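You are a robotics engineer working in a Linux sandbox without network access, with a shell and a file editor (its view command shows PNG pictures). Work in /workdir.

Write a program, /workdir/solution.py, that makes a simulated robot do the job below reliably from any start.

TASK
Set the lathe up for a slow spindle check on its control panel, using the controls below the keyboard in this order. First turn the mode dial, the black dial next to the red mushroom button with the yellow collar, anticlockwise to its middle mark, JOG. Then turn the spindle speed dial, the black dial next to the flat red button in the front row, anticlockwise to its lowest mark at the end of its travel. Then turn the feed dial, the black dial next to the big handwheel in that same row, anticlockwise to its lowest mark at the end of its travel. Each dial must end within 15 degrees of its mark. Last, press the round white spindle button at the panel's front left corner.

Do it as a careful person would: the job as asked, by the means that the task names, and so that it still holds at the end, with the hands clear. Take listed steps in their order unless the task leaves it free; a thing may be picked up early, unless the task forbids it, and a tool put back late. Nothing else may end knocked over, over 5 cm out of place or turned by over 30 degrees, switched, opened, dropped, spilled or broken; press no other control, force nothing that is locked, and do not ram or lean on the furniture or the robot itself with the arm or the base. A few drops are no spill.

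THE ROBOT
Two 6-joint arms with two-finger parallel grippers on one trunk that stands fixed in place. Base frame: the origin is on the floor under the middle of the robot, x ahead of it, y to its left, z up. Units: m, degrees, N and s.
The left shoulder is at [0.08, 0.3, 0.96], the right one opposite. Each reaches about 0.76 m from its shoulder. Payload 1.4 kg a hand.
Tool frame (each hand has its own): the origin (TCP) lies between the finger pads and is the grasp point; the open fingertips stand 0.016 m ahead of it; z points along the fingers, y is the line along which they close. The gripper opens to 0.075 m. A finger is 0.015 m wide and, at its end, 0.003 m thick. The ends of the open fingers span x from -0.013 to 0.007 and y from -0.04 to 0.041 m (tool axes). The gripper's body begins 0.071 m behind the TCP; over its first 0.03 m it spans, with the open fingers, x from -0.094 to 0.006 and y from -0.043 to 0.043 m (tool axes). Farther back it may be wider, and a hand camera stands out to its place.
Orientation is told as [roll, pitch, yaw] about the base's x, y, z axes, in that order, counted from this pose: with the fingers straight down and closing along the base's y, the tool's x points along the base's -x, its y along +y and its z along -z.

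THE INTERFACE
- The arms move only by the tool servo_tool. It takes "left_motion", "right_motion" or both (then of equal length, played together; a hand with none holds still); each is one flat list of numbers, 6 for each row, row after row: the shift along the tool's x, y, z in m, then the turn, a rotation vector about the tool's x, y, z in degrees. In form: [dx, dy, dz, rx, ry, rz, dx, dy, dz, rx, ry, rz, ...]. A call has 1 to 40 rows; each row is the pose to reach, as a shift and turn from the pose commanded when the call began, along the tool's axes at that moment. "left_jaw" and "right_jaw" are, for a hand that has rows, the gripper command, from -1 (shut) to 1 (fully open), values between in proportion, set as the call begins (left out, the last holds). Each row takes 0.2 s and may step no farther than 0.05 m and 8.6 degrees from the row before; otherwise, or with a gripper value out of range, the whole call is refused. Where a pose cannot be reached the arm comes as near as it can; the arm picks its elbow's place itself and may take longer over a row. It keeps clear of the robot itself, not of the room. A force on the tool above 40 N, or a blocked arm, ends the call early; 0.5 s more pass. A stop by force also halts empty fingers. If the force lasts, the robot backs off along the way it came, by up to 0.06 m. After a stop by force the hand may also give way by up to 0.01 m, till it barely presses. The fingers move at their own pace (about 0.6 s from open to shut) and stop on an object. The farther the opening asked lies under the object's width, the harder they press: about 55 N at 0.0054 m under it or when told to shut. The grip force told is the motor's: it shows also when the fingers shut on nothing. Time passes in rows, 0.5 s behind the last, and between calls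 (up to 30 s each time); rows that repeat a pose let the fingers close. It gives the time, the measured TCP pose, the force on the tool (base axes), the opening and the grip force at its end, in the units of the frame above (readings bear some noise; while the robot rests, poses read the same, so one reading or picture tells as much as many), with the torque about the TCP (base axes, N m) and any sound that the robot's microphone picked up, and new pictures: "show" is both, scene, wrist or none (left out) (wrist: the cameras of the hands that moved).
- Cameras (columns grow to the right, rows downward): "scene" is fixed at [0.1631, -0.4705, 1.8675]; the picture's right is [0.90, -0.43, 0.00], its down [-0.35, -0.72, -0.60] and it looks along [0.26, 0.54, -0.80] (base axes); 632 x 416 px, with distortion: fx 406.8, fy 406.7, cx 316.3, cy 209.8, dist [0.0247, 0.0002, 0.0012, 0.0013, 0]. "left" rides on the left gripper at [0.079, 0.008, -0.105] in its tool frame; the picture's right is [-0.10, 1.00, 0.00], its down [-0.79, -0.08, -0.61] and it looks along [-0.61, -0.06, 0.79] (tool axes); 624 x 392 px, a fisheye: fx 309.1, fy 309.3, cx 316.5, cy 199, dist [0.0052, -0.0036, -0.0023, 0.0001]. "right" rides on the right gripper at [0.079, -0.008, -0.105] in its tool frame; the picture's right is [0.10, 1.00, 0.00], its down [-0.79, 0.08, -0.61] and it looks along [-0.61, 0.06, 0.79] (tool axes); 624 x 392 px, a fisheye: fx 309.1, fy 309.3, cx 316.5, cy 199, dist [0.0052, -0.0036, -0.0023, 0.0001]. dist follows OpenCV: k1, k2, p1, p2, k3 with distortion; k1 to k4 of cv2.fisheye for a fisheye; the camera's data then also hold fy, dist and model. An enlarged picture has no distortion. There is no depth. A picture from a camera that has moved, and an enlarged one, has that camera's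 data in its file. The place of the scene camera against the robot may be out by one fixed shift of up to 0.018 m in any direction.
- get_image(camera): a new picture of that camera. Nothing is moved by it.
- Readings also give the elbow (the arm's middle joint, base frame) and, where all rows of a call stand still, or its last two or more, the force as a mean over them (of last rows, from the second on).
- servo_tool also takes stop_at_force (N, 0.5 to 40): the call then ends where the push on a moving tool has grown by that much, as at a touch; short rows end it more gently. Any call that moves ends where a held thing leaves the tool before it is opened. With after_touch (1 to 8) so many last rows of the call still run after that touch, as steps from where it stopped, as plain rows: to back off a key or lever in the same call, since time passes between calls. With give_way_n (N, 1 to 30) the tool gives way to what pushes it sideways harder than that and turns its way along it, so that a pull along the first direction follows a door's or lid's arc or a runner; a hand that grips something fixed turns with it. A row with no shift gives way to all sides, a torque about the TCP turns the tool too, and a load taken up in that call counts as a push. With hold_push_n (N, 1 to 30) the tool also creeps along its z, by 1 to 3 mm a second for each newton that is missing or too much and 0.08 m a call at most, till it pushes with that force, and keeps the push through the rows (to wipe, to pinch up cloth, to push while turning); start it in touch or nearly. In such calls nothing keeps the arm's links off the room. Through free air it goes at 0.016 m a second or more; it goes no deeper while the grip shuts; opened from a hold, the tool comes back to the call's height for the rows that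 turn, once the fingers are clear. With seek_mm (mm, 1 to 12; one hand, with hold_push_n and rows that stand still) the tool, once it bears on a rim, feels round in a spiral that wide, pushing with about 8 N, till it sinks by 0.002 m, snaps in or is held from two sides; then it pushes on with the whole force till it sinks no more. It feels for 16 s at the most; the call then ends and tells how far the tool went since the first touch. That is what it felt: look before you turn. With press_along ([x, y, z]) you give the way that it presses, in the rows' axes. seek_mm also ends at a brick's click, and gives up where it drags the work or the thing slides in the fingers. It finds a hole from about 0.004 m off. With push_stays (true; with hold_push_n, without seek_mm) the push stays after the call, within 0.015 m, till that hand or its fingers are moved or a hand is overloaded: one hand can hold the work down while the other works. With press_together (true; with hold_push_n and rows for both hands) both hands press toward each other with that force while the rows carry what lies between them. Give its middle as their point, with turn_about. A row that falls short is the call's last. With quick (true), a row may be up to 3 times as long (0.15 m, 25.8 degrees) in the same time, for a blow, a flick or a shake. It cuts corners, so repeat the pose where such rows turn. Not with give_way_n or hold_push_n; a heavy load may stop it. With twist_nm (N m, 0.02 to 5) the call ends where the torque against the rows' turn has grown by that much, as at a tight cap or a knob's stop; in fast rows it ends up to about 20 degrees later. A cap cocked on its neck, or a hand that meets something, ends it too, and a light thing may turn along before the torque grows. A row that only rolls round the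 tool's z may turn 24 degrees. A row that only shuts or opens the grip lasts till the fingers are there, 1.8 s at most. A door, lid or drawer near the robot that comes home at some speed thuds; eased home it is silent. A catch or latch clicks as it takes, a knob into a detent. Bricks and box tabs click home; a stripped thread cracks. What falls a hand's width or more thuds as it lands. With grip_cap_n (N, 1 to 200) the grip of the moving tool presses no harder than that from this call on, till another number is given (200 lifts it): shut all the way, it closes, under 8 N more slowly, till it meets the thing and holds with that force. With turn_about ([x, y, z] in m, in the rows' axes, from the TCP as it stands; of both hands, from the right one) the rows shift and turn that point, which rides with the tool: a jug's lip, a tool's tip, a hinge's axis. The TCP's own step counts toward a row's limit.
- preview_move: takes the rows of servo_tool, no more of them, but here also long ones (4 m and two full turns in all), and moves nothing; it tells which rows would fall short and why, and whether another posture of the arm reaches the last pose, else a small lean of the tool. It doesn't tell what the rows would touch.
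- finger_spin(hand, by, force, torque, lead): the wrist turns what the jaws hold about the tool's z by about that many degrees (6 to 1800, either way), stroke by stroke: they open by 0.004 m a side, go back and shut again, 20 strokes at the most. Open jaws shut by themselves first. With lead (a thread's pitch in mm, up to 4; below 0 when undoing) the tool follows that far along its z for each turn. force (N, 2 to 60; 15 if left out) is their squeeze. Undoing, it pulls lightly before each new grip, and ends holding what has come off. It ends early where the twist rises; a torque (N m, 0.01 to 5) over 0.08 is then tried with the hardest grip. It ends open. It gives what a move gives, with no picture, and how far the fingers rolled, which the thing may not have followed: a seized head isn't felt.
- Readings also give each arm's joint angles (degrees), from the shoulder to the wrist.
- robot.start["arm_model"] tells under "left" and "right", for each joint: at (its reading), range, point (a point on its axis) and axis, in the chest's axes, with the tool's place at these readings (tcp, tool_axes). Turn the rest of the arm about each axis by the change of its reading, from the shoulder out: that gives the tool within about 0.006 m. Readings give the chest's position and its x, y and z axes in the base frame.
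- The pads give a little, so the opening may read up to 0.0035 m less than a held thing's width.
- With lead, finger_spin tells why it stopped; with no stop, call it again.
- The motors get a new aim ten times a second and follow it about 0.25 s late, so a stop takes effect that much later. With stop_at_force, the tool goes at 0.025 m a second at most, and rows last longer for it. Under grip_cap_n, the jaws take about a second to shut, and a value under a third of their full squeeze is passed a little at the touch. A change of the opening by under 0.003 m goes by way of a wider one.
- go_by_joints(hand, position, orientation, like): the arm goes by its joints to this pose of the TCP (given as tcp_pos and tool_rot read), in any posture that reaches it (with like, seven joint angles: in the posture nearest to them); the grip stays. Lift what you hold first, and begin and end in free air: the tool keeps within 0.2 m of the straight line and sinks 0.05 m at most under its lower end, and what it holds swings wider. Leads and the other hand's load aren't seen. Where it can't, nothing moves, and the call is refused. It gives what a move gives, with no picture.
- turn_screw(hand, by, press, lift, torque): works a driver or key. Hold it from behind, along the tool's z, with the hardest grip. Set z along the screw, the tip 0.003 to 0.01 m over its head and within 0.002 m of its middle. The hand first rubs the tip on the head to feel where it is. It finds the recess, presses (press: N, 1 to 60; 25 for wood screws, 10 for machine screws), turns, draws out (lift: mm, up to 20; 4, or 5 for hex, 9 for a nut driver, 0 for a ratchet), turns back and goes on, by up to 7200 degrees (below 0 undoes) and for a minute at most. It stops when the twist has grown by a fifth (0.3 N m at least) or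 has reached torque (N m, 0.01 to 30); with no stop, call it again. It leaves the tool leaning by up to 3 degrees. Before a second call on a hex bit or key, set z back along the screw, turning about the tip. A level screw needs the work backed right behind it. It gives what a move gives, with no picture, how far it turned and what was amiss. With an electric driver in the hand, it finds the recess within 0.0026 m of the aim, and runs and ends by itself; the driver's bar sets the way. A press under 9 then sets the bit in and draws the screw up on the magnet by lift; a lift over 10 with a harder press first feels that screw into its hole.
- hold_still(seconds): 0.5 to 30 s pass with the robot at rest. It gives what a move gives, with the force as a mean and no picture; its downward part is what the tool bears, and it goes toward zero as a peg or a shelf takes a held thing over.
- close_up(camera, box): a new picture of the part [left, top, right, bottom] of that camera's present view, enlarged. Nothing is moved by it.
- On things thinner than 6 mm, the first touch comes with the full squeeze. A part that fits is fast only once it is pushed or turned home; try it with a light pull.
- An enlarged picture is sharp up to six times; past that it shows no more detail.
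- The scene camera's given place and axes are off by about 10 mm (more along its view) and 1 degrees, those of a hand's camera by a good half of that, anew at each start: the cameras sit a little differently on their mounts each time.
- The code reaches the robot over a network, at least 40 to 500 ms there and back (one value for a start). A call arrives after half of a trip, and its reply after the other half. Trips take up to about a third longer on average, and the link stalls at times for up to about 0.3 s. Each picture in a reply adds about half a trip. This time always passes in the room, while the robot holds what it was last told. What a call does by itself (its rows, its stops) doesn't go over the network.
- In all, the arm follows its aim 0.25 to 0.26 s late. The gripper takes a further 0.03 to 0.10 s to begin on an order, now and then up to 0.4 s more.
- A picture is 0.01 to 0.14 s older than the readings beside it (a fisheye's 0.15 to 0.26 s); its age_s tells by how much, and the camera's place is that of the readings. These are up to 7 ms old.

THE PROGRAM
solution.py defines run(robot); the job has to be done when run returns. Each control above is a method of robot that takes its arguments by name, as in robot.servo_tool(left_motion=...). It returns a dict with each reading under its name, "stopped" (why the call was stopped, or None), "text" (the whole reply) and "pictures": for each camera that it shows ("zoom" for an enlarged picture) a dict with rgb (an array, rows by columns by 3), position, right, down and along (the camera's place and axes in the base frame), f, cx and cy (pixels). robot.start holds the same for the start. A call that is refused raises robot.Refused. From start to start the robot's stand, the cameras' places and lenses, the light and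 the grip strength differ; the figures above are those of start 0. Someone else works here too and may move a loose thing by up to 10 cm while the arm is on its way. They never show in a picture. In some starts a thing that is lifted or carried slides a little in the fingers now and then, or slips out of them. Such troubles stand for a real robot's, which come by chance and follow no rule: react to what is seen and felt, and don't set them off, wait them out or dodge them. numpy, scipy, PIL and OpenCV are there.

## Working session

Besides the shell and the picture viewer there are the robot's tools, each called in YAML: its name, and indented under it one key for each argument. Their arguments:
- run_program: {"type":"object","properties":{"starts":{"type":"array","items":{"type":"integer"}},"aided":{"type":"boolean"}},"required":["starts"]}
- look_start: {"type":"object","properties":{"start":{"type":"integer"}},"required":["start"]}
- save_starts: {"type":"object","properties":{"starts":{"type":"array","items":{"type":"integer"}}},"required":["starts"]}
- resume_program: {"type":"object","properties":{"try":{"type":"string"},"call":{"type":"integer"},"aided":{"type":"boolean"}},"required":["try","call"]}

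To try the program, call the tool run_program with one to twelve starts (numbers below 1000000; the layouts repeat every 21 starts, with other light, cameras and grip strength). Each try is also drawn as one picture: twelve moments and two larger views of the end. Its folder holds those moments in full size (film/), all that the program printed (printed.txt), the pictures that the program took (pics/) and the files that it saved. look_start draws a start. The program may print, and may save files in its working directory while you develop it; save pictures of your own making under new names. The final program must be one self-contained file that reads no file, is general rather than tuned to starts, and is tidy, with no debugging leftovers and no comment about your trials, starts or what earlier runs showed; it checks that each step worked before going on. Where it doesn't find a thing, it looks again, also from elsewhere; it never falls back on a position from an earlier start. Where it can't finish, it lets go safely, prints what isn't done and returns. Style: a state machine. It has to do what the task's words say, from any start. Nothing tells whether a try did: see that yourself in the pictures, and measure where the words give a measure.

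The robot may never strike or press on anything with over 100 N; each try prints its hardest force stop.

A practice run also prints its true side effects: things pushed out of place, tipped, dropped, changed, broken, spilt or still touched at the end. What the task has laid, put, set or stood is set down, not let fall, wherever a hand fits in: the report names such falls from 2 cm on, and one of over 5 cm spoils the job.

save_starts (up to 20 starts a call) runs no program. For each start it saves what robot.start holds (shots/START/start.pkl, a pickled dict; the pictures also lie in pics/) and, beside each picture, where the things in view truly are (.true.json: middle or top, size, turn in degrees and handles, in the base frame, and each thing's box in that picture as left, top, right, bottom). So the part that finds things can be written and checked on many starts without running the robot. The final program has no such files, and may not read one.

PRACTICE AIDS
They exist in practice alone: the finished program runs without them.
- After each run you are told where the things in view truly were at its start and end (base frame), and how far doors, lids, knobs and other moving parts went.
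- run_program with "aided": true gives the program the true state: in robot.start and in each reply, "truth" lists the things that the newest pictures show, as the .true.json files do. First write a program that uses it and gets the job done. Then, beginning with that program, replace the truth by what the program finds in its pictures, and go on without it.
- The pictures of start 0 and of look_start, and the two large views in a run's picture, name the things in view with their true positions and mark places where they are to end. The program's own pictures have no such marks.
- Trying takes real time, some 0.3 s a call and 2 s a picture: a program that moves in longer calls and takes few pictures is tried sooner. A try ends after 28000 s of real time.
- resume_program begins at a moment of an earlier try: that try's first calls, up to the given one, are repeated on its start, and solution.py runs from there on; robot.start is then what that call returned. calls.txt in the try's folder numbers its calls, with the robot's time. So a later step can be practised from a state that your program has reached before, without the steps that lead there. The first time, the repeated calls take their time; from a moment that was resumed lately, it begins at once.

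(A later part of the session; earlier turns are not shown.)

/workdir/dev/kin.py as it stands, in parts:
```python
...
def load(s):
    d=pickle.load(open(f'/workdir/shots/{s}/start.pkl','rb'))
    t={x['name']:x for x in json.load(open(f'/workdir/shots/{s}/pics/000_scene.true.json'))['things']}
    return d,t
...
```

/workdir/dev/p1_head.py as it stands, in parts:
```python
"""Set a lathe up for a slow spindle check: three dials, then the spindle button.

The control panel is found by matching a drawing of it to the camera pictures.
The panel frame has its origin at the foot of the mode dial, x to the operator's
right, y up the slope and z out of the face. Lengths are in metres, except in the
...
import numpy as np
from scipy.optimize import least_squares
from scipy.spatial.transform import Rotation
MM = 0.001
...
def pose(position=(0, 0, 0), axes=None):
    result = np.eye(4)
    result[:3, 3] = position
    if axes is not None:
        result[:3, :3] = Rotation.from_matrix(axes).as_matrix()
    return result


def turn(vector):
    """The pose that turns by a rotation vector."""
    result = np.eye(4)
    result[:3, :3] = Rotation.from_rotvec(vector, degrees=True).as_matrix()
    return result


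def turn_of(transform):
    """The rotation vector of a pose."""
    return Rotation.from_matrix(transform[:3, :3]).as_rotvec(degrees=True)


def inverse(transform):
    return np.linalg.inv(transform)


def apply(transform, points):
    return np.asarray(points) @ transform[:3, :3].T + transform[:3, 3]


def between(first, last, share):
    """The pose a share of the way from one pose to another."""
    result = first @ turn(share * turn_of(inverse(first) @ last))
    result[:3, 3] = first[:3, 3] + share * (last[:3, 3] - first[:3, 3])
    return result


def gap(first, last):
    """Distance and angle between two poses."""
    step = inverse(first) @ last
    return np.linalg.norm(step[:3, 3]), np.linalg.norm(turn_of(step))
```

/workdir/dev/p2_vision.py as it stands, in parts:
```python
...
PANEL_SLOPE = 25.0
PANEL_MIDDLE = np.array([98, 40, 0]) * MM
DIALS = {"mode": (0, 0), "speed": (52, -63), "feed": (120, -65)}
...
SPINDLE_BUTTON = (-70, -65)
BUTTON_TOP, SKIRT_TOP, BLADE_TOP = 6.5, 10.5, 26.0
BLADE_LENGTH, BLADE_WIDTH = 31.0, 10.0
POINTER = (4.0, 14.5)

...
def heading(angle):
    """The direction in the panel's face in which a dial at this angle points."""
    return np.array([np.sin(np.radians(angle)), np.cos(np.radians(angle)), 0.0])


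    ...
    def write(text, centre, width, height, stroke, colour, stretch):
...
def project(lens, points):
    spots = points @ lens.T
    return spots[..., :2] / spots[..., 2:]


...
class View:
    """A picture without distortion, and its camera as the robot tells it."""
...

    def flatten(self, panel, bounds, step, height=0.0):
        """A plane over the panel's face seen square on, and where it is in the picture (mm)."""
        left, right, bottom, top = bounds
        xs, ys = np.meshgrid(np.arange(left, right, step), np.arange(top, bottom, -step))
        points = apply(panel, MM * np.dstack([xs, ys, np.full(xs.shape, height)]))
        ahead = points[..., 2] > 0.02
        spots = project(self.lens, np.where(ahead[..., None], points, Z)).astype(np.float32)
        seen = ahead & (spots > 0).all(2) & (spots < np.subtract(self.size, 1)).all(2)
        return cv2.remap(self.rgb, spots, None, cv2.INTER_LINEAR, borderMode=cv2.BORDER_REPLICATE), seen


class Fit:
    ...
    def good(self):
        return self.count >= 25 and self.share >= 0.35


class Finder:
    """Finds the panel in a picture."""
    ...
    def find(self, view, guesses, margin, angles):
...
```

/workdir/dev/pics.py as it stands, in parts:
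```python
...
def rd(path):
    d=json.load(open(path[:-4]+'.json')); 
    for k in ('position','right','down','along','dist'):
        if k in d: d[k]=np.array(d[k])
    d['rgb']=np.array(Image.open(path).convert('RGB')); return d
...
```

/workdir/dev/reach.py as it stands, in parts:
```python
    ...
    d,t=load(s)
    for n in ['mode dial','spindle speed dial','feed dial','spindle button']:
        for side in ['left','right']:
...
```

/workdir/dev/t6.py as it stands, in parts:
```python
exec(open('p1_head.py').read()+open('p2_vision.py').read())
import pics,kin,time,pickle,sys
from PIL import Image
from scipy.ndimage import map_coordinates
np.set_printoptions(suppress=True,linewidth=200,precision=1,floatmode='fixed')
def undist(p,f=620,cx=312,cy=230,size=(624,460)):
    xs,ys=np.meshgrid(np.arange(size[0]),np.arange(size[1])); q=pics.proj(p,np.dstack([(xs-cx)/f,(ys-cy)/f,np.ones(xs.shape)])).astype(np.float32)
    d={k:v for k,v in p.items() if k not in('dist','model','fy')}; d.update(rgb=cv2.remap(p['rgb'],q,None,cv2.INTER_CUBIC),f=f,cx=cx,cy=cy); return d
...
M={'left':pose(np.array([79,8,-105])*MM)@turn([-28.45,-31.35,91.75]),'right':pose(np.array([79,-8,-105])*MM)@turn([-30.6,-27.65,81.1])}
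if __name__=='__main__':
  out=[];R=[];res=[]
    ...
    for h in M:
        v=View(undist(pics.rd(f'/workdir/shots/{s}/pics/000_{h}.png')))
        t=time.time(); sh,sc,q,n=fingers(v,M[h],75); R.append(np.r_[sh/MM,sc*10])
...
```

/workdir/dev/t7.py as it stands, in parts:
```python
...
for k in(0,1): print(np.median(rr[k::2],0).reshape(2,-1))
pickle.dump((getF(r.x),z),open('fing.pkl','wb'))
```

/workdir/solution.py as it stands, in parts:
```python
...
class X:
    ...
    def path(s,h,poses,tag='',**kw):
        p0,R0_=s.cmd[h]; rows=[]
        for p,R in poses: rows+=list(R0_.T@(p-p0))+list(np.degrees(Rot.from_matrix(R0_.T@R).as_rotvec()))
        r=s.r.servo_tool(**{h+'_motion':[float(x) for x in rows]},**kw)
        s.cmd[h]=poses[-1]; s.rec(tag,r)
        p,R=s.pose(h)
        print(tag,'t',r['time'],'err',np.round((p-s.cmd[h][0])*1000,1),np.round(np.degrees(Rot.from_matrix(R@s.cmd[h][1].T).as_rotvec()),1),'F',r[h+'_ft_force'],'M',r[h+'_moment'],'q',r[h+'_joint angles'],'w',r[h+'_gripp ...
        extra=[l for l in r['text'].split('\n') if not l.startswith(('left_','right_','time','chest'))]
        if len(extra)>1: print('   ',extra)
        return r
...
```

```bash
cd /workdir/dev; python3 - <<'EOF'
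s=open('p2_vision.py').read()
s=s.replace("""        return self.count >= 25 and self.share >= 0.35
""","""        return self.count >= 20 and self.share >= 0.55
""")
s=s.replace('''    def flatten(self, panel''','''    def sample(self, image, points):
        """An image's values at points in the camera's frame; nan where they are out of view."""
        spots = project(self.lens, points)
        return map_coordinates(image, [spots[..., 1], spots[..., 0]], order=1, cval=np.nan)

    def flatten(self, panel''')
s+='''

def read_pointer(view, panel, dial):
    """The angle of the white pointer on a dial's blade, or None where it isn't plain to see."""
    angles = np.arange(-90.0, 91.0)
    along, across = (np.array([heading(angle + more) for angle in angles])[:, None] for more in (0, 90))
    line = np.append(DIALS[dial], BLADE_TOP) + np.linspace(*POINTER, 9)[:, None] * along
    white = view.rgb.min(2)
    middle, left, right = (view.sample(white, apply(panel, MM * (line + side * across))) for side in (0, -3, 3))
    stripe = np.nan_to_num((middle - np.maximum(left, right)) / (middle + 20), nan=-1)
    scores = np.sort(stripe, axis=1)[:, :5].mean(1)
    best = scores.argmax()
    near = np.abs(angles - angles[best]) <= 15
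    if scores[best] < 0.2 or scores[~near].max() > 0.5 * scores[best]:
        return None
    return np.average(angles[near], weights=np.maximum(scores[near] - 0.5 * scores[best], 0))


FINGER_OUTLINE = np.array([(-33.9, 0, -23), (-4.9, 0, 16.3), (6.7, 0, 16), (7, 2.8, 16.5), (9.8, 6, -14),
                           (12.3, 10.6, -32)]) * MM


def find_fingers(view, mount, opening):
    """The tool's true pose in its camera's frame, from the fingers' outline; None if they aren't seen."""
    tool = inverse(mount)
    points, ahead = [], []
    for side in (-1, 1):
        corners = apply(tool, (FINGER_OUTLINE + Y * opening / 2) * (1, side, 1))
        for first, last, count in zip(corners, corners[1:], (14, 6, 2, 14, 10)):
            points.extend(first + (last - first) * (i + 0.5) / count for i in range(count))
            ahead.extend([last] * count)
    points = np.array(points)
    edges = project(view.lens, np.array(ahead)) - project(view.lens, points)
    normals = edges[:, ::-1] * (1, -1) / np.linalg.norm(edges, axis=1)[:, None]

    def best_shift(around, reach, step, blur, rate):
        steps = np.arange(-reach, reach + step / 2, step) * MM
        shifts = around + np.array(list(itertools.product(steps, repeat=3)))
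        down, right = np.gradient(cv2.GaussianBlur(np.sqrt(view.rgb), (0, 0), blur), axis=(0, 1))
        xx, xy, yy = (np.nan_to_num(view.sample(product.sum(2), points + shifts[:, None]))
                      for product in (right * right, right * down, down * down))
        across = xx * normals[:, 0] ** 2 + 2 * xy * normals.prod(1) + yy * normals[:, 1] ** 2
        scores = rate(np.maximum(across, 0), xx + yy).mean(1)
        return shifts[scores.argmax()], scores.max()

    shift, score = best_shift(np.zeros(3), 20, 1.25, 3.0, lambda across, total: (2 * across - total) / (total + 0.004))
    shift, _ = best_shift(shift, 3, 0.25, 1.5, lambda across, total: across ** 0.25)
    return pose(shift) @ tool if score > 0.6 else None
'''
s=s.replace("POINTER = (4.0, 14.5)","POINTER = (5.0, 13.5)")
open('p2_vision.py','w').write(s)
h=open('p1_head.py').read()
h=h.replace("from scipy.optimize","from scipy.ndimage import map_coordinates\nfrom scipy.optimize")
open('p1_head.py','w').write(h)
EOF
cat > t8.py <<'EOF'
src=open('t6.py').read().split("if __name__")[0]; exec(src)
Fi,z=pickle.load(open('fing.pkl','rb')); R=[]
for s in range(0,40,2):
    for k,h in enumerate(M):
        v=View(undist(pics.rd(f'/workdir/shots/{s}/pics/000_{h}.png')))
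        t=time.time(); T=find_fingers(v,M[h],0.075)
        if T is None: print(s,h,'none'); continue
        R.append((T@M[h])[:3,3]/MM-z[2*s+k,:3])
R=np.array(R); np.set_printoptions(precision=2); print(R.mean(0),R.std(0),np.abs(R).max(0),time.time()-t)
np.set_printoptions(precision=1)
F=Finder(); d,t=kin.load(14); true=pose(t['mode dial']['pivot'],kin.PR)
for run in('005','007'):
  for tag,r,cmd,pics_ in pickle.load(open(f'../runs/{run}_start14/log.pkl','rb')):
    if 'zoom' not in pics_: continue
    v=View(pics_['zoom']); g=inverse(v.camera)@true
    gs=[g@pose(PANEL_MIDDLE+hh*MM*Z)@turn([a,b,c])@pose(-PANEL_MIDDLE) for hh in(-30,-15,0,15,30) for a in(-4,0,4) for b in(-4,0,4) for c in (-4,0,4)]
    fit=F.find(v,gs,40,{})
    print(run,tag,fit.count,round(fit.share,2),inverse(fit.panel)[:3,3]/MM,[None if (a:=read_pointer(v,fit.panel,n)) is None else round(float(a),1) for n in DIALS])
EOF
python3 t8.py
```

```text
[ 0.03 -0.03 -0.07] [0.23 0.24 0.28] [0.62 0.64 0.88] 0.8520243167877197
005 map 55 0.57 [ 336.5 -376.8  927.3] [59.5, 59.1, None]
005 map 70 0.62 [ 338.3 -378.1  925.9] [None, 59.5, -0.1]
005 map 64 0.54 [ 342.4 -374.4  926.6] [None, None, 0.4]
005 map 50 0.53 [ 335.7 -372.8  928.4] [None, None, None]
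005 map 216 0.98 [ 336.7 -374.5  927.7] [60.5, 59.5, 0.1]
005 look 111 0.98 [-134.1 -155.5  187.1] [59.8, 60.2, -1.2]
005 hover60 119 0.93 [-122.3  -59.7   85.3] [59.7, None, -2.3]
005 hover60 157 0.82 [ 337.3 -374.8  927.2] [60.0, 59.4, -0.2]
005 shut 123 0.77 [-252.2 -158.6  116.8] [60.3, None, None]
005 away 149 0.96 [ 337.7 -375.0  926.2] [59.8, None, None]
007 a 129 0.88 [-104.1 -137.3   94.3] [60.5, 59.5, 1.2]
007 shut 135 0.88 [-103.7 -137.4   94.2] [60.3, 59.4, 1.0]
007 open 135 0.88 [-103.0 -136.2   95.2] [60.4, 58.9, None]
007 far 73 0.81 [-242.8 -198.4  116.1] [62.5, 60.9, None]
007 near60 107 0.84 [-123.9  -65.3   72.8] [60.3, 60.4, -1.6]
007 far 60 0.81 [-247.7 -204.7  107.8] [61.4, 61.9, None]
007 near60slow 123 0.89 [-126.6  -63.6   80.8] [59.7, 60.3, 0.8]
007 farslow 71 0.84 [-245.2 -200.4  116.5] [62.5, 61.1, None]
007 near30 120 0.82 [ -77.6 -115.7   77.4] [61.3, None, None]
007 near0 95 0.77 [ -13.2 -137.6   79.2] [61.0, None, None]
007 near30 110 0.8 [ -69.5 -120.1   68.8] [60.8, 59.4, None]
007 near60 115 0.88 [-120.2  -68.0   79.3] [60.0, 60.6, 1.3]
007 steep 115 0.88 [-197.6 -195.0  162.2] [60.8, 60.3, -0.6]
007 steep2 77 0.7 [-226.2 -221.6  199.4] [59.9, 59.9, None]
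007 near30 115 0.79 [ -77.4 -116.7   77.6] [61.3, None, None]
```

```bash
cd /workdir/dev; cat > p3_arm.py <<'EOF'


# ---------------------------------------------------------------- the arms

SHOULDER, ELBOW, WRIST = 1, 2, 3
JOINT_STEP = np.array([2.5, 2.0, 2.5, 3.5, 4.0, 5.0])
ROW_SHIFT, ROW_TURN, MOST_ROWS = 0.02, 6.0, 40
FULL_OPENING = 0.075


class Trouble(Exception):
    """A step has not gone as planned."""


class Chain:
    """An arm's kinematics, for a stack of postures at once."""

    def __init__(self, start, side):
        model = start["arm_model"][side]
        moving = [i for i, (low, high) in enumerate(model["range"]) if high > low]
        chest = pose(start["chest position"], np.transpose(start["chest axes"]))
        self.rest = np.array(model["at"])[moving]
        self.low, self.high = np.array(model["range"])[moving].T
        self.points = apply(chest, model["point"])[moving]
        self.axes = np.array(model["axis"])[moving] @ chest[:3, :3].T
        self.axes /= np.linalg.norm(self.axes, axis=1)[:, None]
        self.tool = chest @ pose(model["tcp"], np.transpose(model["tool_axes"]))
        upper, lower = np.diff(self.points[SHOULDER:WRIST + 1], axis=0)
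        self.straight = self.rest[ELBOW] - np.degrees(np.arctan2(np.cross(upper, lower) @ self.axes[ELBOW], upper @ lower))
        self.low[ELBOW] = self.straight + 2

    def links(self, postures):
        """How each link has moved from where the model gives it."""
        moved = [np.eye(4)]
        for angles, point, axis in zip((np.atleast_2d(postures) - self.rest).T, self.points, self.axes):
            joint = np.tile(np.eye(4), (len(angles), 1, 1))
            joint[:, :3, :3] = Rotation.from_rotvec(angles[:, None] * axis, degrees=True).as_matrix()
            joint[:, :3, 3] = point - joint[:, :3, :3] @ point
            moved.append(moved[-1] @ joint)
        return np.stack(moved[1:], axis=1)

    def forward(self, postures):
        return self.links(postures)[:, -1] @ self.tool

    def solve(self, goals, seed):
        """The postures for these tool poses, and which of them are within reach."""
        goals = np.reshape(goals, (-1, 4, 4))
        postures = np.tile(np.clip(seed, self.low, self.high), (len(goals), 1))
        lever = 0.2
        for _ in range(40):
            links = self.links(postures)
            tools = links[:, -1] @ self.tool
            twists = Rotation.from_matrix(goals[:, :3, :3] @ tools[:, :3, :3].transpose(0, 2, 1)).as_rotvec()
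            misses = np.c_[goals[:, :3, 3] - tools[:, :3, 3], lever * twists]
            reached = np.linalg.norm(misses, axis=1) < 0.05 * MM
            if reached.all():
                break
            axes = np.einsum("njab,jb->nja", links[..., :3, :3], self.axes)
            points = np.einsum("njab,jb->nja", links[..., :3, :3], self.points) + links[..., :3, 3]
            rates = np.dstack([np.cross(axes, tools[:, None, :3, 3] - points), lever * axes])
            steps = np.linalg.solve(rates @ rates.transpose(0, 2, 1) + 1e-5 * np.eye(6), rates @ misses[..., None])
            steps = np.degrees(steps[..., 0])
            steps /= np.maximum(1, np.abs(steps).max(1, keepdims=True) / 15)
            postures = np.clip(postures + steps, self.low, self.high)
        return postures, reached


class Arm:
    """An arm, and what its camera has taught about where it truly is.

    The true posture is taken to be the read one plus fixed offsets. These offsets and the
    panel's pose are fitted to all the looks that the hand's camera has had at the panel.
    """

    def __init__(self, robot, side):
        self.robot, self.side = robot, side
        self.chain = Chain(robot.start, side)
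        self.posture = self.chain.rest
        self.read(robot.start)
        self.aim = self.posture
        self.mount = inverse(self.tool) @ View(robot.start["pictures"][side]).camera
        self.tool_in_camera = None
        self.panel = self.first_guess = np.eye(4)
        self.offsets = np.zeros(6)
        self.looks = []
        self.parked = False

    def read(self, reply):
        axes = Rotation.from_euler("xyz", reply[f"{self.side}_tool_rot"], degrees=True).as_matrix() * (-1, 1, -1)
        self.tool = pose(reply[f"{self.side}_tcp_pos"], axes)
        self.posture = self.chain.solve(self.tool, self.posture)[0][0]
        self.opening = reply[f"{self.side}_gripper_width"]
        self.force = np.array(reply[f"{self.side}_ft_force"])
        self.reply = reply

    def where(self):
        """The tool's true pose in the panel's frame."""
        return inverse(self.panel) @ self.chain.forward(self.posture + self.offsets)[0]

    def learn(self, seen):
        """Take in the tool's pose in the panel's frame as the camera has just seen it."""
        self.looks.append((self.posture, seen))
        postures, seens = (np.array(part) for part in zip(*self.looks))
        doubt = np.tile([2 * MM] * 3 + [0.5] * 3, (len(seens), 1))
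        doubt[-1] /= 3
        leeway = np.array([15 * MM] * 3 + [1.0] * 3 + [2.0] * 3 + [3.0] * 3)

        def model(values):
            values = values * leeway
            return self.first_guess @ pose(values[:3]) @ turn(values[3:6]), values[6:]

        def errors(values):
            panel, offsets = model(values)
            misses = inverse(seens) @ inverse(panel) @ self.chain.forward(postures + offsets)
            twists = Rotation.from_matrix(misses[:, :3, :3]).as_rotvec(degrees=True)
            return np.append(np.c_[misses[:, :3, 3], twists] / doubt, values)

        self.panel, self.offsets = model(least_squares(errors, np.zeros(12), loss="soft_l1", f_scale=2).x)

    def bends(self, goals):
        """How far the elbow is from straight at these poses; 0 where they are out of reach."""
        postures, reached = self.chain.solve(self.panel @ goals, self.posture + self.offsets)
        read = postures - self.offsets
        reached &= ((read > self.chain.low + 3) & (read < self.chain.high - 3)).all(1)
        return reached * (np.minimum(postures, read)[:, ELBOW] - self.chain.straight)

    def send(self, aims, **options):
        """Command these postures, one to a row."""
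        for first in range(0, len(aims), MOST_ROWS):
            part = aims[first:first + MOST_ROWS]
            steps = inverse(self.chain.forward(self.aim)[0]) @ self.chain.forward(part)
            rows = [float(value) for step in steps for value in (*step[:3, 3], *turn_of(step))]
            self.read(self.robot.servo_tool(**{f"{self.side}_motion": rows}, **options))
            self.aim = part[-1]
            if self.reply["stopped"]:
                self.aim = self.posture
                raise Trouble(f"the {self.side} arm was stopped: {self.reply['stopped']}")

    def follow(self, goals, pace=1.0, keep_lead=False, **options):
        """Move in straight lines through poses in the panel's frame, with no joint going fast.

        The soft joints rest a little short of their aim. With keep_lead, that lead is kept,
        which makes a short move end where it should.
        """
        path = [self.where()]
        for goal in goals:
            distance, angle = gap(path[-1], goal)
            count = 1 + int(max(distance / (4 * MM), angle / 2))
            path.extend([between(path[-1], goal, (i + 1) / count) for i in range(count)])
        postures, reached = self.chain.solve(self.panel @ np.array(path), self.posture + self.offsets)
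        if not reached[1:].all():
            raise Trouble(f"the {self.side} arm can't reach there")
        lead = np.linspace(1, keep_lead, len(path))[:, None] * (self.aim - self.posture)
        aims = np.vstack([self.aim, (postures - self.offsets + lead)[1:]])
        tools = self.chain.forward(aims)
        effort = np.c_[np.abs(np.diff(aims, axis=0)) / JOINT_STEP,
                       np.array([gap(*pair) for pair in zip(tools, tools[1:])]) / (ROW_SHIFT, ROW_TURN)]
        clock = np.append(0, np.cumsum(effort.max(1) + 1e-6)) / pace
        times = np.linspace(0, clock[-1], 2 + int(clock[-1]))[1:]
        self.parked = False
        self.send(np.transpose([np.interp(times, clock, joint) for joint in aims.T]), **options)

    def wait(self, seconds, **options):
        self.send(np.tile(self.aim, (round(seconds / 0.2), 1)), **options)

    def jaws(self, opening):
        """The option that sets the jaws to this opening."""
        return {f"{self.side}_jaw": 2 * opening / FULL_OPENING - 1}
EOF
cat > p4_job.py <<'EOF'


# ---------------------------------------------------------------- how the hand goes at a control

FINGERTIP = np.array([6.7, 0, 16]) * MM
UPRIGHT = pose(axes=np.c_[-Y, -X, -Z])
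GRIP_HEIGHT = 14.5 * MM
LEANS = np.arange(30, 57, 2.0)
ROLLS = np.arange(-16, 17, 2.0)
SLIDES = np.array([4, 0, -4]) * MM
LEAST_BEND = 11.0


def hand_pose(spot, height, angle, lean, roll=0.0, slide=0.0):
    """The tool with the lowest corner of its fingertips at a height over a spot of the face (mm).

    It heads the way of a dial at this angle, slid along that way and leaning back from the
    dial's axis, and is rolled about that way.
    """
    return (pose((*np.multiply(spot, MM), height)) @ turn(-angle * Z) @ pose(slide * Y + 5 * MM * Z) @ turn(roll * Y)
            @ pose(-5 * MM * Z) @ turn(lean * X) @ UPRIGHT @ pose(-FINGERTIP))


def tip_of(tool):
    return apply(tool, FINGERTIP)


def angle_of(tool):
    """The angle of a dial whose blade lies flat between the jaws."""
    return np.degrees(np.arctan2(tool[1, 1], -tool[0, 1]))


def lifted(tool, height, back=0.0):
    return pose(height * Z - back * heading(angle_of(tool))) @ tool


def hovering(tool):
    return lifted(tool, 0.055, back=0.035)


class Stroke:
    """The easiest way for an arm to turn a dial from one angle toward another.

    The dials lie near the end of the arms' reach. Leaning the hand back gains reach, but
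    brings its camera down toward the panel; rolling it gains reach, but skews the grip.
    """

    def __init__(self, arm, dial, first, last):
        self.arm = arm
        last = np.clip(last, first - 65, first + 65)
        angles = np.linspace(first, last, 2 + int(abs(last - first) / 12))
        ways = list(itertools.product(LEANS, SLIDES, angles, ROLLS))
        shape = len(LEANS) * len(SLIDES), len(angles), len(ROLLS)
        tools = np.array([hand_pose(DIALS[dial], GRIP_HEIGHT, angle, lean, roll, slide)
                          for lean, slide, angle, roll in ways])
        leans, slides, _, rolls = np.transpose(ways)
        bends = arm.bends(tools)
        costs = (np.maximum(0, 36 - bends) / 9) ** 2 + (rolls / 8) ** 2 + ((leans - 36) / 12) ** 2 + (slides / MM / 6 - 0.6) ** 2
        costs = np.where(bends >= LEAST_BEND, costs, np.inf).reshape(shape)
        so_far = np.maximum.accumulate(costs.min(2), axis=1)
        count = np.isfinite(so_far).sum(1).max()
        self.possible = count >= 2
        way = so_far[:, max(count, 1) - 1].argmin()
        self.cost = so_far[way, count - 1] + 10 * (len(angles) - count) if self.possible else np.inf
        self.first, self.last = first, angles[count - 1]
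        self.tools = tools.reshape(*shape, 4, 4)[way, np.arange(count), costs[way, :count].argmin(1)]


# ---------------------------------------------------------------- the job

MARKS_WANTED = {"mode": 0.0, "speed": -60.0, "feed": -60.0}
NEAR_ENOUGH, ALLOWED = 6.0, 12.0
STROKES_PER_DIAL, TROUBLES_ALLOWED = 6, 6
WIDE_BOX, FINGER_BOX = [110, 0, 520, 260], [170, 80, 460, 290]
ASTRIDE, GRIP_FORCE = 0.030, 30.0


class Job:
    """The state machine. Each state is a method that returns the next state."""

    def __init__(self, robot):
        self.robot = robot
        self.finder = Finder()
        self.arms = [Arm(robot, side) for side in ("left", "right")]
        self.arm = self.stroke = self.scene_panel = None
        self.angles = {}
        self.dials_left = list(MARKS_WANTED)
        self.strokes = dict.fromkeys(MARKS_WANTED, 0)
        self.troubles = 0
        self.pressed = False

    def run(self):
        state = self.find_panel
        while state:
            try:
                state = state()
            except (Trouble, self.robot.Refused) as trouble:
                print(f"{state.__name__}: {trouble}")
                self.troubles += 1
                state = self.recover if self.troubles <= TROUBLES_ALLOWED else None
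        self.report()

    # ------------------------------------------------------------ looking

    def close_up(self, camera, box):
        return View(self.robot.close_up(camera=camera, box=[int(edge) for edge in box])["pictures"]["zoom"])

    def whole_view(self, camera):
        height, width = self.robot.start["pictures"][camera]["rgb"].shape[:2]
        return self.close_up(camera, (0, 0, width, height))

    def search_widely(self, view):
        """Look for the panel anywhere in front of the robot."""
        guesses = [inverse(view.camera) @ pose((0.65, 0, height)) @ turn((yaw - 90) * Z) @ turn(PANEL_SLOPE * X)
                   @ pose(-PANEL_MIDDLE) for height in np.arange(0.95, 1.36, 0.025) for yaw in range(-40, 41, 4)]
        return self.finder.find(view, guesses, 300, {})

    def look(self, arm):
        """Find the panel with a hand's camera, and learn from it where the hand is."""
        arm.wait(0.6)
        view = self.close_up(arm.side, WIDE_BOX)
        expected = arm.tool_in_camera @ inverse(arm.where())
        fit = self.finder.refine(view, expected, self.angles)
        if not (fit.good and arm.looks):
            guesses = [expected @ pose(PANEL_MIDDLE + height * MM * Z) @ turn(tilt) @ pose(-PANEL_MIDDLE)
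                       for height in range(-45, 46, 15) for tilt in itertools.product((-4, 0, 4), repeat=3)]
            fit = self.finder.find(view, guesses, 70, self.angles)
        if not fit.good:
            raise Trouble(f"the {arm.side} camera doesn't see the panel")
        arm.learn(inverse(fit.panel) @ arm.tool_in_camera)
        return view, fit.panel

    def read_from_hand(self, arm, dial):
        return read_pointer(*self.look(arm), dial)

    def read_from_scene(self, dial):
        if self.scene_panel is None:
            return None
        scene = View(self.robot.start["pictures"]["scene"])
        centre = apply(inverse(scene.camera) @ self.scene_panel, np.array([60, -10, 0]) * MM)
        half = 0.15 * scene.lens[0, 0] / centre[2] * np.array([1, 0.8])
        spot = project(scene.lens, centre)
        view = self.close_up("scene", (*np.maximum(spot - half, 0), *np.minimum(spot + half, scene.size)))
        fit = self.finder.refine(view, inverse(view.camera) @ self.scene_panel, self.angles)
        return read_pointer(view, fit.panel, dial) if fit.good else None

    def read_dial(self, dial):
        """Read a dial from where the hand is, else with the scene camera, else from other places."""
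        self.angles.pop(dial, None)
        angle = self.read_from_hand(self.arm, dial) if self.arm else None
        if angle is None:
            angle = self.read_from_scene(dial)
        for arm, swing in itertools.product(self.arms, (0, -20, 20)):
            if angle is None:
                self.survey(arm, DIALS[dial], swing)
                angle = self.read_from_hand(arm, dial)
        if angle is None:
            raise Trouble(f"the {dial} dial's pointer is not to be seen")
        self.angles[dial] = angle
        return angle

    def calibrate_fingers(self, arm):
        if arm.tool_in_camera is None:
            arm.tool_in_camera = find_fingers(self.close_up(arm.side, FINGER_BOX), arm.mount, arm.opening)

    # ------------------------------------------------------------ moving

    def parking_pose(self, arm, ahead=0.28, above=0.28, pitch=60):
        shoulder = arm.chain.points[SHOULDER]
        return inverse(arm.panel) @ pose(shoulder + ahead * X + above * Z) @ turn(-pitch * Y) @ turn(180 * Y)

    def park(self, arm):
        if not arm.parked:
            arm.follow([lifted(arm.where(), 0.03, back=0.04), self.parking_pose(arm)])
            arm.parked = True
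        if arm is self.arm:
            self.arm = None

    def take_over(self, arm):
        """Only one arm is over the panel at a time."""
        if self.arm not in (None, arm):
            self.park(self.arm)
        self.arm = arm

    def bearing(self, arm, spot):
        """The way in the panel's face from an arm's shoulder to a spot, as a dial's angle."""
        x, y = np.multiply(spot, MM) - apply(inverse(arm.panel), arm.chain.points[SHOULDER])[:2]
        return np.degrees(np.arctan2(x, y))

    def survey(self, arm, spot, swing=0.0):
        """Bring a hand to where its camera has a spot in view from well above the panel."""
        self.take_over(arm)
        tool = hand_pose(spot, 0.12, self.bearing(arm, spot) + swing, 42)
        arm.follow([lifted(tool, 0, back=0.12)])

    def come_down(self, arm, goal, heights):
        """Lower the hand to a pose in steps, each of which makes up for the error left by the last."""
        for height in heights:
            arm.follow([lifted(goal, height)], pace=0.7, keep_lead=True)
        for _ in range(4):
            miss = tip_of(arm.where()) - tip_of(goal)
            if abs(miss[2]) < 2 * MM and np.linalg.norm(miss[:2]) < 3.5 * MM:
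                return
            arm.follow([goal], pace=0.5, keep_lead=True)
        if np.linalg.norm(tip_of(arm.where()) - tip_of(goal)) > 6 * MM:
            raise Trouble(f"the {arm.side} hand doesn't come to its place")

    # ------------------------------------------------------------ states

    def find_panel(self):
        for _ in range(2):
            view = self.whole_view("scene")
            fit = self.search_widely(view)
            if fit.good:
                self.scene_panel = view.camera @ fit.panel
                break
        return self.raise_arms

    def raise_arms(self):
        for arm in self.arms:
            self.calibrate_fingers(arm)
            arm.follow([self.parking_pose(arm, 0.26, 0.08, 30), self.parking_pose(arm)])
            arm.parked = True
            self.calibrate_fingers(arm)
        for arm in self.arms:
            arm.panel = arm.first_guess = self.scene_panel
        return self.check_dial

    def check_dial(self):
        dial = self.dials_left[0]
        error = abs(self.read_dial(dial) - MARKS_WANTED[dial])
        worn_out = self.strokes[dial] >= STROKES_PER_DIAL
        if error > (ALLOWED if worn_out else NEAR_ENOUGH):
            return self.withdraw if worn_out else self.approach
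        print(f"The {dial} dial stands {error:.0f} degrees from its mark.")
        self.dials_left.pop(0)
        return self.check_dial if self.dials_left else self.press_button

    def approach(self):
        dial = self.dials_left[0]

        def plan(arm):
            return Stroke(arm, dial, self.angles[dial], MARKS_WANTED[dial])

        stroke = min(map(plan, self.arms), key=lambda stroke: stroke.cost)
        arm = stroke.arm
        if not stroke.possible:
            raise Trouble(f"the {dial} dial is out of reach")
        if arm is not self.arm:
            self.survey(arm, DIALS[dial])
            self.look(arm)
        for tool in (stroke.tools[-1], stroke.tools[0]):
            arm.follow([hovering(tool)], **arm.jaws(ASTRIDE))
            seen = self.read_from_hand(arm, dial)
        if seen is not None:
            self.angles[dial] = seen
        self.stroke = plan(arm)
        if not self.stroke.possible:
            raise Trouble(f"the {dial} dial is out of the {arm.side} arm's reach")
        return self.grip

    def grip(self):
        arm, goal = self.arm, self.stroke.tools[0]
        self.strokes[self.dials_left[0]] += 1
        arm.follow([hovering(goal), lifted(goal, 0.04)])
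        self.look(arm)
        self.come_down(arm, goal, (0.024, 0.012, 0.005, 0))
        arm.wait(1.4, grip_cap_n=GRIP_FORCE, **arm.jaws(0))
        if not 5 * MM < arm.opening < 17 * MM:
            raise Trouble(f"the jaws don't hold the blade: they stand at {arm.opening / MM:.0f} mm")
        return self.turn_dial

    def turn_dial(self):
        self.angles.pop(self.dials_left[0])
        self.arm.follow(self.stroke.tools[1:], pace=0.8)
        return self.let_go

    def let_go(self):
        arm = self.arm
        arm.follow([arm.where()])
        arm.wait(0.6, **arm.jaws(ASTRIDE))
        tool = arm.where()
        arm.follow([lifted(tool, 0.03, back=0.01), hovering(tool)], pace=0.8)
        return self.check_dial

    def press_button(self):
        arm = self.arms[0]
        self.survey(arm, SPINDLE_BUTTON)
        self.look(arm)
        goal = hand_pose(SPINDLE_BUTTON, (BUTTON_TOP + 4) * MM, self.bearing(arm, SPINDLE_BUTTON), 40)
        arm.follow([hovering(goal)], **arm.jaws(0))
        self.look(arm)
        arm.follow([lifted(goal, 0.035)])
        self.look(arm)
        self.come_down(arm, goal, (0.024, 0.012, 0.005, 0))
        for depth in range(3, 22, 3):
            arm.follow([lifted(arm.where(), -0.003)], keep_lead=True)
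            self.close_up(arm.side, [220, 60, 400, 240])
        arm.follow([lifted(goal, 0.03), hovering(goal)])
        self.look(arm)
        self.pressed = True
        return self.withdraw

    def recover(self):
        return None

    def withdraw(self):
        for arm in self.arms:
            self.park(arm)

    def report(self):
        undone = [f"the {dial} dial is not set" for dial in self.dials_left]
        undone += [] if self.pressed else ["the spindle button is not pressed"]
        print("Not done: " + "; ".join(undone) + "." if undone else "The lathe is set up.")


def run(robot):
    Job(robot).run()
EOF
cat > shim.py <<'EOF'


import pickle as _pk, time as _tm
np.set_printoptions(suppress=True,linewidth=220,precision=1,floatmode='fixed')
_LOG=[]
_send,_learn,_init,_refine,_rp=Arm.send,Arm.learn,Stroke.__init__,Finder.refine,read_pointer
def _truth(r):
    return {t['name'].replace('spindle ','').replace(' dial',''):t.get('now') for t in r.get('truth',[]) if 'now' in t and t['name'] in('mode dial','spindle speed dial','feed dial','spindle button')}
def send(s,aims,**o):
    try: _send(s,aims,**o)
    finally:
        r=s.reply; w=s.where()
        extra=[l for l in r['text'].split('\n') if not l.startswith(('left_','right_','time','chest'))]
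        print(f"{r['time']:.1f} {s.side[0]} n{len(aims)}",'tip',tip_of(w)/MM,'az %.1f'%angle_of(w),'elb %.0f'%s.posture[2],'lead',s.aim-s.posture,'F',s.force@s.panel[:3,:3],'Mz %.2f'%(np.array(r[s.side+'_moment'])@s.panel[:3,2]),'w %.1f'%(s.opening/MM),r[s.side+'_grasp_force'],*extra)
def learn(s,seen):
    b=s.where(); _learn(s,seen)
    print('   LOOK seen',tip_of(seen)/MM,'surprise',(tip_of(seen)-tip_of(b))/MM,turn_of(seen@inverse(b)),'left',(tip_of(seen)-tip_of(s.where()))/MM,'off',s.offsets,'fit',_F[0].count,round(_F[0].share,2))
def init(s,arm,dial,a,b):
    t=_tm.process_time(); _init(s,arm,dial,a,b)
    if s.possible:
        T=s.tools; print('   PLAN',arm.side,dial,'%.0f %.0f cost %.1f'%(s.first,s.last,s.cost),'lean %.0f'%np.degrees(np.arcsin(T[0][:3,2]@heading(s.first))),'roll',np.degrees(np.arcsin(T[:,2,1])),'slide %.0f'%((tip_of(T[0])[:2]/MM-DIALS[dial])@heading(s.first)[:2]),'bend',arm.bends(T),'%.1fs'%(_tm.process_time()-t))
    else: print('   PLAN',arm.side,dial,'impossible')
_F=[None]
def refine(s,*a,**k):
    _F[0]=_refine(s,*a,**k); return _F[0]
def read_pointer(v,p,d):
    a=_rp(v,p,d); print('   POINTER',d,None if a is None else round(a,1),'cam',inverse(p)[:3,3]/MM); return a
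Arm.send,Arm.learn,Stroke.__init__,Finder.refine=send,learn,init,refine
_cu=Job.close_up
def close_up(s,camera,box):
    r=s.robot.close_up(camera=camera,box=[int(e) for e in box]); t=_truth(r)
    if t and t!=getattr(s,'_t',None): print('   TRUTH',t); s._t=t
    return View(r['pictures']['zoom'])
Job.close_up=close_up
EOF
cat > build.sh <<'EOF'
#!/bin/bash
cd /workdir/dev
cat p1_head.py p2_vision.py p3_arm.py p4_job.py "$@" > ../solution.py && python3 -c "import ast;ast.parse(open('../solution.py').read())" && wc -l ../solution.py
EOF
chmod +x build.sh; ./build.sh shim.py
cat > t9.py <<'EOF'
exec(open('../solution.py').read())
import kin,sys
class R: pass
for s in (0,1,2):
    d,t=kin.load(s); r=R(); r.start=d
    for side in('left','right'):
        a=Arm(r,side); a.panel=pose(t['mode dial']['pivot'],kin.PR)
        print(s,side,a.chain.straight,Job.bearing(None,a,(0,0)),Job.bearing(None,a,SPINDLE_BUTTON))
        for dial,f,l in(('mode',60,0),('speed',60,-60),('speed',0,-60),('feed',0,-60)):
            st=Stroke(a,dial,f,l)
        # clearance of the raising path
        j=Job.__new__(Job); path=[a.where(),j.parking_pose(a,0.26,0.08,30),j.parking_pose(a)]
        P=np.array([between(p,q,k/6) for p,q in zip(path,path[1:]) for k in range(7)])
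        q,ok=a.chain.solve(a.panel@P,a.posture)
        if s==0:
            L=a.chain.links(q)
            for i in range(len(P)): print('    ',ok[i],q[i],'tcp',P[i,:3,3]/MM,'wrist',apply(inverse(a.panel)@L[i,3],a.chain.points[3])/MM,'C',apply(inverse(a.panel)@L[i,5],a.chain.points[5])/MM)
EOF
python3 t9.py
```

```text
930 ../solution.py
0 left 13.766517008708647 39.5823504611074 38.189881785490996
   PLAN left mode 60 0 cost 2.2 lean 52 roll [ 0.0  0.0  0.0  0.0  0.0  0.0 -4.0] slide 4 bend [34.4 41.3 44.5 44.9 42.4 36.5 32.1] 1.0s
   PLAN left speed 60 -5 cost 2.8 lean 54 roll [ 0.0  0.0  0.0  0.0  0.0  0.0 -6.0] slide 4 bend [50.9 54.7 55.5 53.6 48.6 39.2 34.5] 1.0s
   PLAN left speed 0 -20 cost 46.5 lean 56 roll [  0.0  -6.0 -14.0] slide 4 bend [37.1 30.9 29.0] 1.0s
   PLAN left feed impossible
     True [ 0.3 26.6 93.4 60.1 89.6 -0.2] tcp [-308.5 -225.1 -173.0] wrist [-298.3  -84.4   26.5] C [-298.1 -130.7  -72.5]
     True [ 0.2 18.6 98.1 58.4 89.7 -0.2] tcp [-311.2 -222.2 -145.8] wrist [-306.1  -98.9   65.0] C [-303.6 -136.7  -37.5]
     True [  0.2  10.9 101.6  57.6  89.7  -0.1] tcp [-313.9 -219.4 -118.6] wrist [-314.0 -114.4  102.0] C [-309.2 -143.4   -3.3]
     True [  0.1   3.7 104.1  57.3  89.8  -0.1] tcp [-316.6 -216.6  -91.4] wrist [-321.9 -130.7  137.2] C [-314.8 -150.6   30.0]
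     True [  0.1  -3.1 105.6  57.6  89.9  -0.0] tcp [-319.3 -213.8  -64.2] wrist [-329.7 -147.7  170.7] C [-320.4 -158.3   62.3]
     True [  0.1  -9.3 106.2  58.1  89.9  -0.0] tcp [-321.9 -211.0  -37.0] wrist [-337.4 -165.2  202.4] C [-325.9 -166.5   93.7]
     True [  0.0 -15.0 106.1  58.9  90.0   0.0] tcp [-324.6 -208.2   -9.8] wrist [-344.9 -183.0  232.3] C [-331.4 -175.0  124.1]
     True [  0.0 -15.0 106.1  58.9  90.0   0.0] tcp [-324.6 -208.2   -9.8] wrist [-344.9 -183.0  232.3] C [-331.4 -175.0  124.1]
     True [  0.0 -16.9 101.5  60.4  90.0   0.0] tcp [-323.8 -191.2   19.0] wrist [-349.0 -186.8  262.0] C [-333.5 -169.5  155.1]
     True [  0.0 -18.1  96.5  61.6  90.0   0.0] tcp [-323.0 -174.2   47.9] wrist [-352.8 -190.5  289.8] C [-335.5 -164.1  185.1]
     True [  0.0 -18.7  91.1  62.5  90.0   0.0] tcp [-322.2 -157.2   76.7] wrist [-356.5 -194.1  315.7] C [-337.4 -158.9  214.0]
     True [  0.0 -18.6  85.5  63.1  90.0   0.0] tcp [-321.3 -140.1  105.5] wrist [-359.8 -197.5  339.9] C [-339.2 -153.6  241.9]
     True [  0.0 -18.0  79.6  63.5  90.0   0.0] tcp [-320.5 -123.1  134.4] wrist [-362.9 -200.4  362.2] C [-340.8 -148.2  268.8]
     True [  0.0 -16.9  73.3  63.7  90.0   0.0] tcp [-319.7 -106.1  163.2] wrist [-365.7 -202.7  382.9] C [-342.3 -142.6  294.6]
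0 right 13.757782124249445 -17.648502949358623 -25.928869652990766
   PLAN right mode impossible
   PLAN right speed 60 -5 cost 3.6 lean 42 roll [14.0  8.0  4.0  0.0  0.0  0.0  0.0] slide 4 bend [31.5 31.2 36.3 40.5 49.2 54.2 56.7] 1.0s
   PLAN right speed 0 -60 cost 0.3 lean 42 roll [ 0.0  0.0  0.0  0.0  0.0  0.0 -2.0] slide 4 bend [55.9 57.1 56.6 54.1 49.6 42.3 35.5] 1.0s
   PLAN right feed 0 -60 cost 0.3 lean 40 roll [ 0.0  0.0  0.0  0.0  0.0  0.0 -2.0] slide 4 bend [58.7 58.8 57.3 54.0 48.6 40.3 32.8] 1.0s
     True [ 0.3 26.8 93.3 59.7 90.6 -0.3] tcp [ 271.2 -357.4 -112.1] wrist [ 279.7 -217.4   87.8] C [ 280.2 -263.4  -11.4]
     True [ 0.3 18.7 98.0 58.1 90.5 -0.3] tcp [ 268.8 -354.9  -84.7] wrist [ 272.5 -232.2  126.5] C [ 275.2 -269.7   23.8]
     True [  0.2  11.0 101.6  57.3  90.4  -0.2] tcp [ 266.3 -352.4  -57.2] wrist [ 265.2 -248.0  163.6] C [ 270.2 -276.6   58.2]
     True [  0.2   3.8 104.1  57.1  90.3  -0.2] tcp [ 263.9 -350.0  -29.7] wrist [ 257.9 -264.5  199.0] C [ 265.1 -284.1   91.8]
     True [  0.1  -3.0 105.6  57.3  90.2  -0.1] tcp [ 261.4 -347.5   -2.2] wrist [ 250.7 -281.6  232.8] C [ 260.0 -292.1  124.4]
     True [  0.1  -9.3 106.3  58.0  90.1  -0.0] tcp [ 259.0 -345.0   25.3] wrist [ 243.4 -299.3  264.7] C [ 254.9 -300.5  156.0]
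     True [  0.0 -15.0 106.1  58.8  90.0   0.0] tcp [ 256.6 -342.5   52.8] wrist [ 236.3 -317.2  294.9] C [ 249.8 -309.3  186.7]
     True [  0.0 -15.0 106.1  58.8  90.0   0.0] tcp [ 256.6 -342.5   52.8] wrist [ 236.3 -317.2  294.9] C [ 249.8 -309.3  186.7]
     True [  0.0 -16.9 101.5  60.4  90.0   0.0] tcp [ 257.4 -325.4   81.6] wrist [ 232.2 -320.9  324.5] C [ 247.7 -303.7  217.7]
     True [  0.0 -18.1  96.5  61.6  90.0   0.0] tcp [ 258.2 -308.4  110.5] wrist [ 228.4 -324.7  352.3] C [ 245.7 -298.4  247.7]
     True [  0.0 -18.7  91.2  62.5  90.0   0.0] tcp [ 259.0 -291.4  139.3] wrist [ 224.7 -328.3  378.3] C [ 243.8 -293.1  276.6]
     True [  0.0 -18.6  85.5  63.1  90.0   0.0] tcp [ 259.9 -274.4  168.2] wrist [ 221.4 -331.6  402.5] C [ 242.1 -287.8  304.5]
     True [  0.0 -18.0  79.6  63.4  90.0   0.0] tcp [ 260.7 -257.4  197.0] wrist [ 218.3 -334.6  424.8] C [ 240.4 -282.4  331.3]
     True [  0.0 -16.9  73.3  63.6  90.0   0.0] tcp [ 261.5 -240.4  225.8] wrist [ 215.5 -336.9  445.5] C [ 238.9 -276.9  357.2]
1 left 13.75142503146948 41.1600784610536 40.14592177887068
   PLAN left mode 60 0 cost 6.5 lean 56 roll [  8.0   2.0   0.0   0.0  -4.0  -8.0 -12.0] slide 0 bend [29.3 30.3 33.2 33.0 31.7 29.7 26.5] 1.0s
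   PLAN left speed 60 -5 cost 7.7 lean 56 roll [  2.0   0.0   0.0   0.0  -4.0 -10.0 -16.0] slide 4 bend [33.1 37.0 37.7 34.3 30.6 28.9 27.3] 1.0s
   PLAN left speed 0 -10 cost 60.5 lean 56 roll [-12.0 -16.0] slide 0 bend [27.5 19.5] 1.0s
   PLAN left feed impossible
1 right 13.763363080247572 -13.426118891318382 -21.33994171258147
   PLAN right mode impossible
   PLAN right speed 60 -5 cost 3.6 lean 42 roll [14.0  8.0  4.0  0.0  0.0  0.0  0.0] slide 4 bend [31.1 29.7 34.0 37.8 45.8 50.3 52.1] 0.9s
   PLAN right speed 0 -60 cost 1.0 lean 46 roll [ 0.0  0.0  0.0  0.0  0.0  0.0 -4.0] slide 4 bend [59.9 60.4 59.0 55.6 49.7 40.4 35.2] 0.9s
   PLAN right feed 0 -60 cost 1.1 lean 44 roll [ 0.0  0.0  0.0  0.0  0.0 -2.0 -6.0] slide 4 bend [60.2 59.7 57.2 52.7 45.4 38.1 33.5] 0.9s
2 left 13.756345580977865 35.54722982517876 33.483957378987945
   PLAN left mode 60 0 cost 2.5 lean 54 roll [ 2.0  0.0  0.0  0.0  0.0  0.0 -2.0] slide 4 bend [32.4 38.9 43.5 44.9 43.3 38.6 32.1] 0.9s
   PLAN left speed 60 -5 cost 2.6 lean 52 roll [ 0.0  0.0  0.0  0.0  0.0  0.0 -6.0] slide 4 bend [42.2 47.6 49.5 48.4 44.1 35.3 31.9] 0.9s
   PLAN left speed 0 -20 cost 45.5 lean 56 roll [  0.0  -4.0 -12.0] slide 4 bend [39.6 31.0 29.7] 0.9s
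   PLAN left feed 0 -10 cost 64.7 lean 56 roll [-14.0 -16.0] slide -4 bend [28.5 13.4] 0.9s
2 right 13.767308871314043 -18.684355343808505 -26.43869636040344
   PLAN right mode impossible
   PLAN right speed impossible
   PLAN right speed 0 -60 cost 1.8 lean 48 roll [ 0.0  0.0  0.0  0.0  0.0 -2.0 -6.0] slide 4 bend [50.3 52.1 51.7 48.9 43.3 36.9 32.1] 0.9s
   PLAN right feed 0 -60 cost 1.5 lean 46 roll [ 0.0  0.0  0.0  0.0  0.0 -2.0 -6.0] slide 4 bend [54.9 55.4 53.9 50.1 43.5 36.5 31.6] 0.9s
```

```bash
cd /workdir/dev; python3 - <<'EOF'
s=open('p4_job.py').read()
s=s.replace("""        last = np.clip(last, first - 65, first + 65)
""","""        last = first + (last - first) / np.ceil(abs(last - first) / LONGEST_STROKE)
""").replace("LEAST_BEND = 11.0","LEAST_BEND, LONGEST_STROKE = 11.0, 75.0")
open('p4_job.py','w').write(s)
EOF
./build.sh shim.py
```

```text
930 ../solution.py
```

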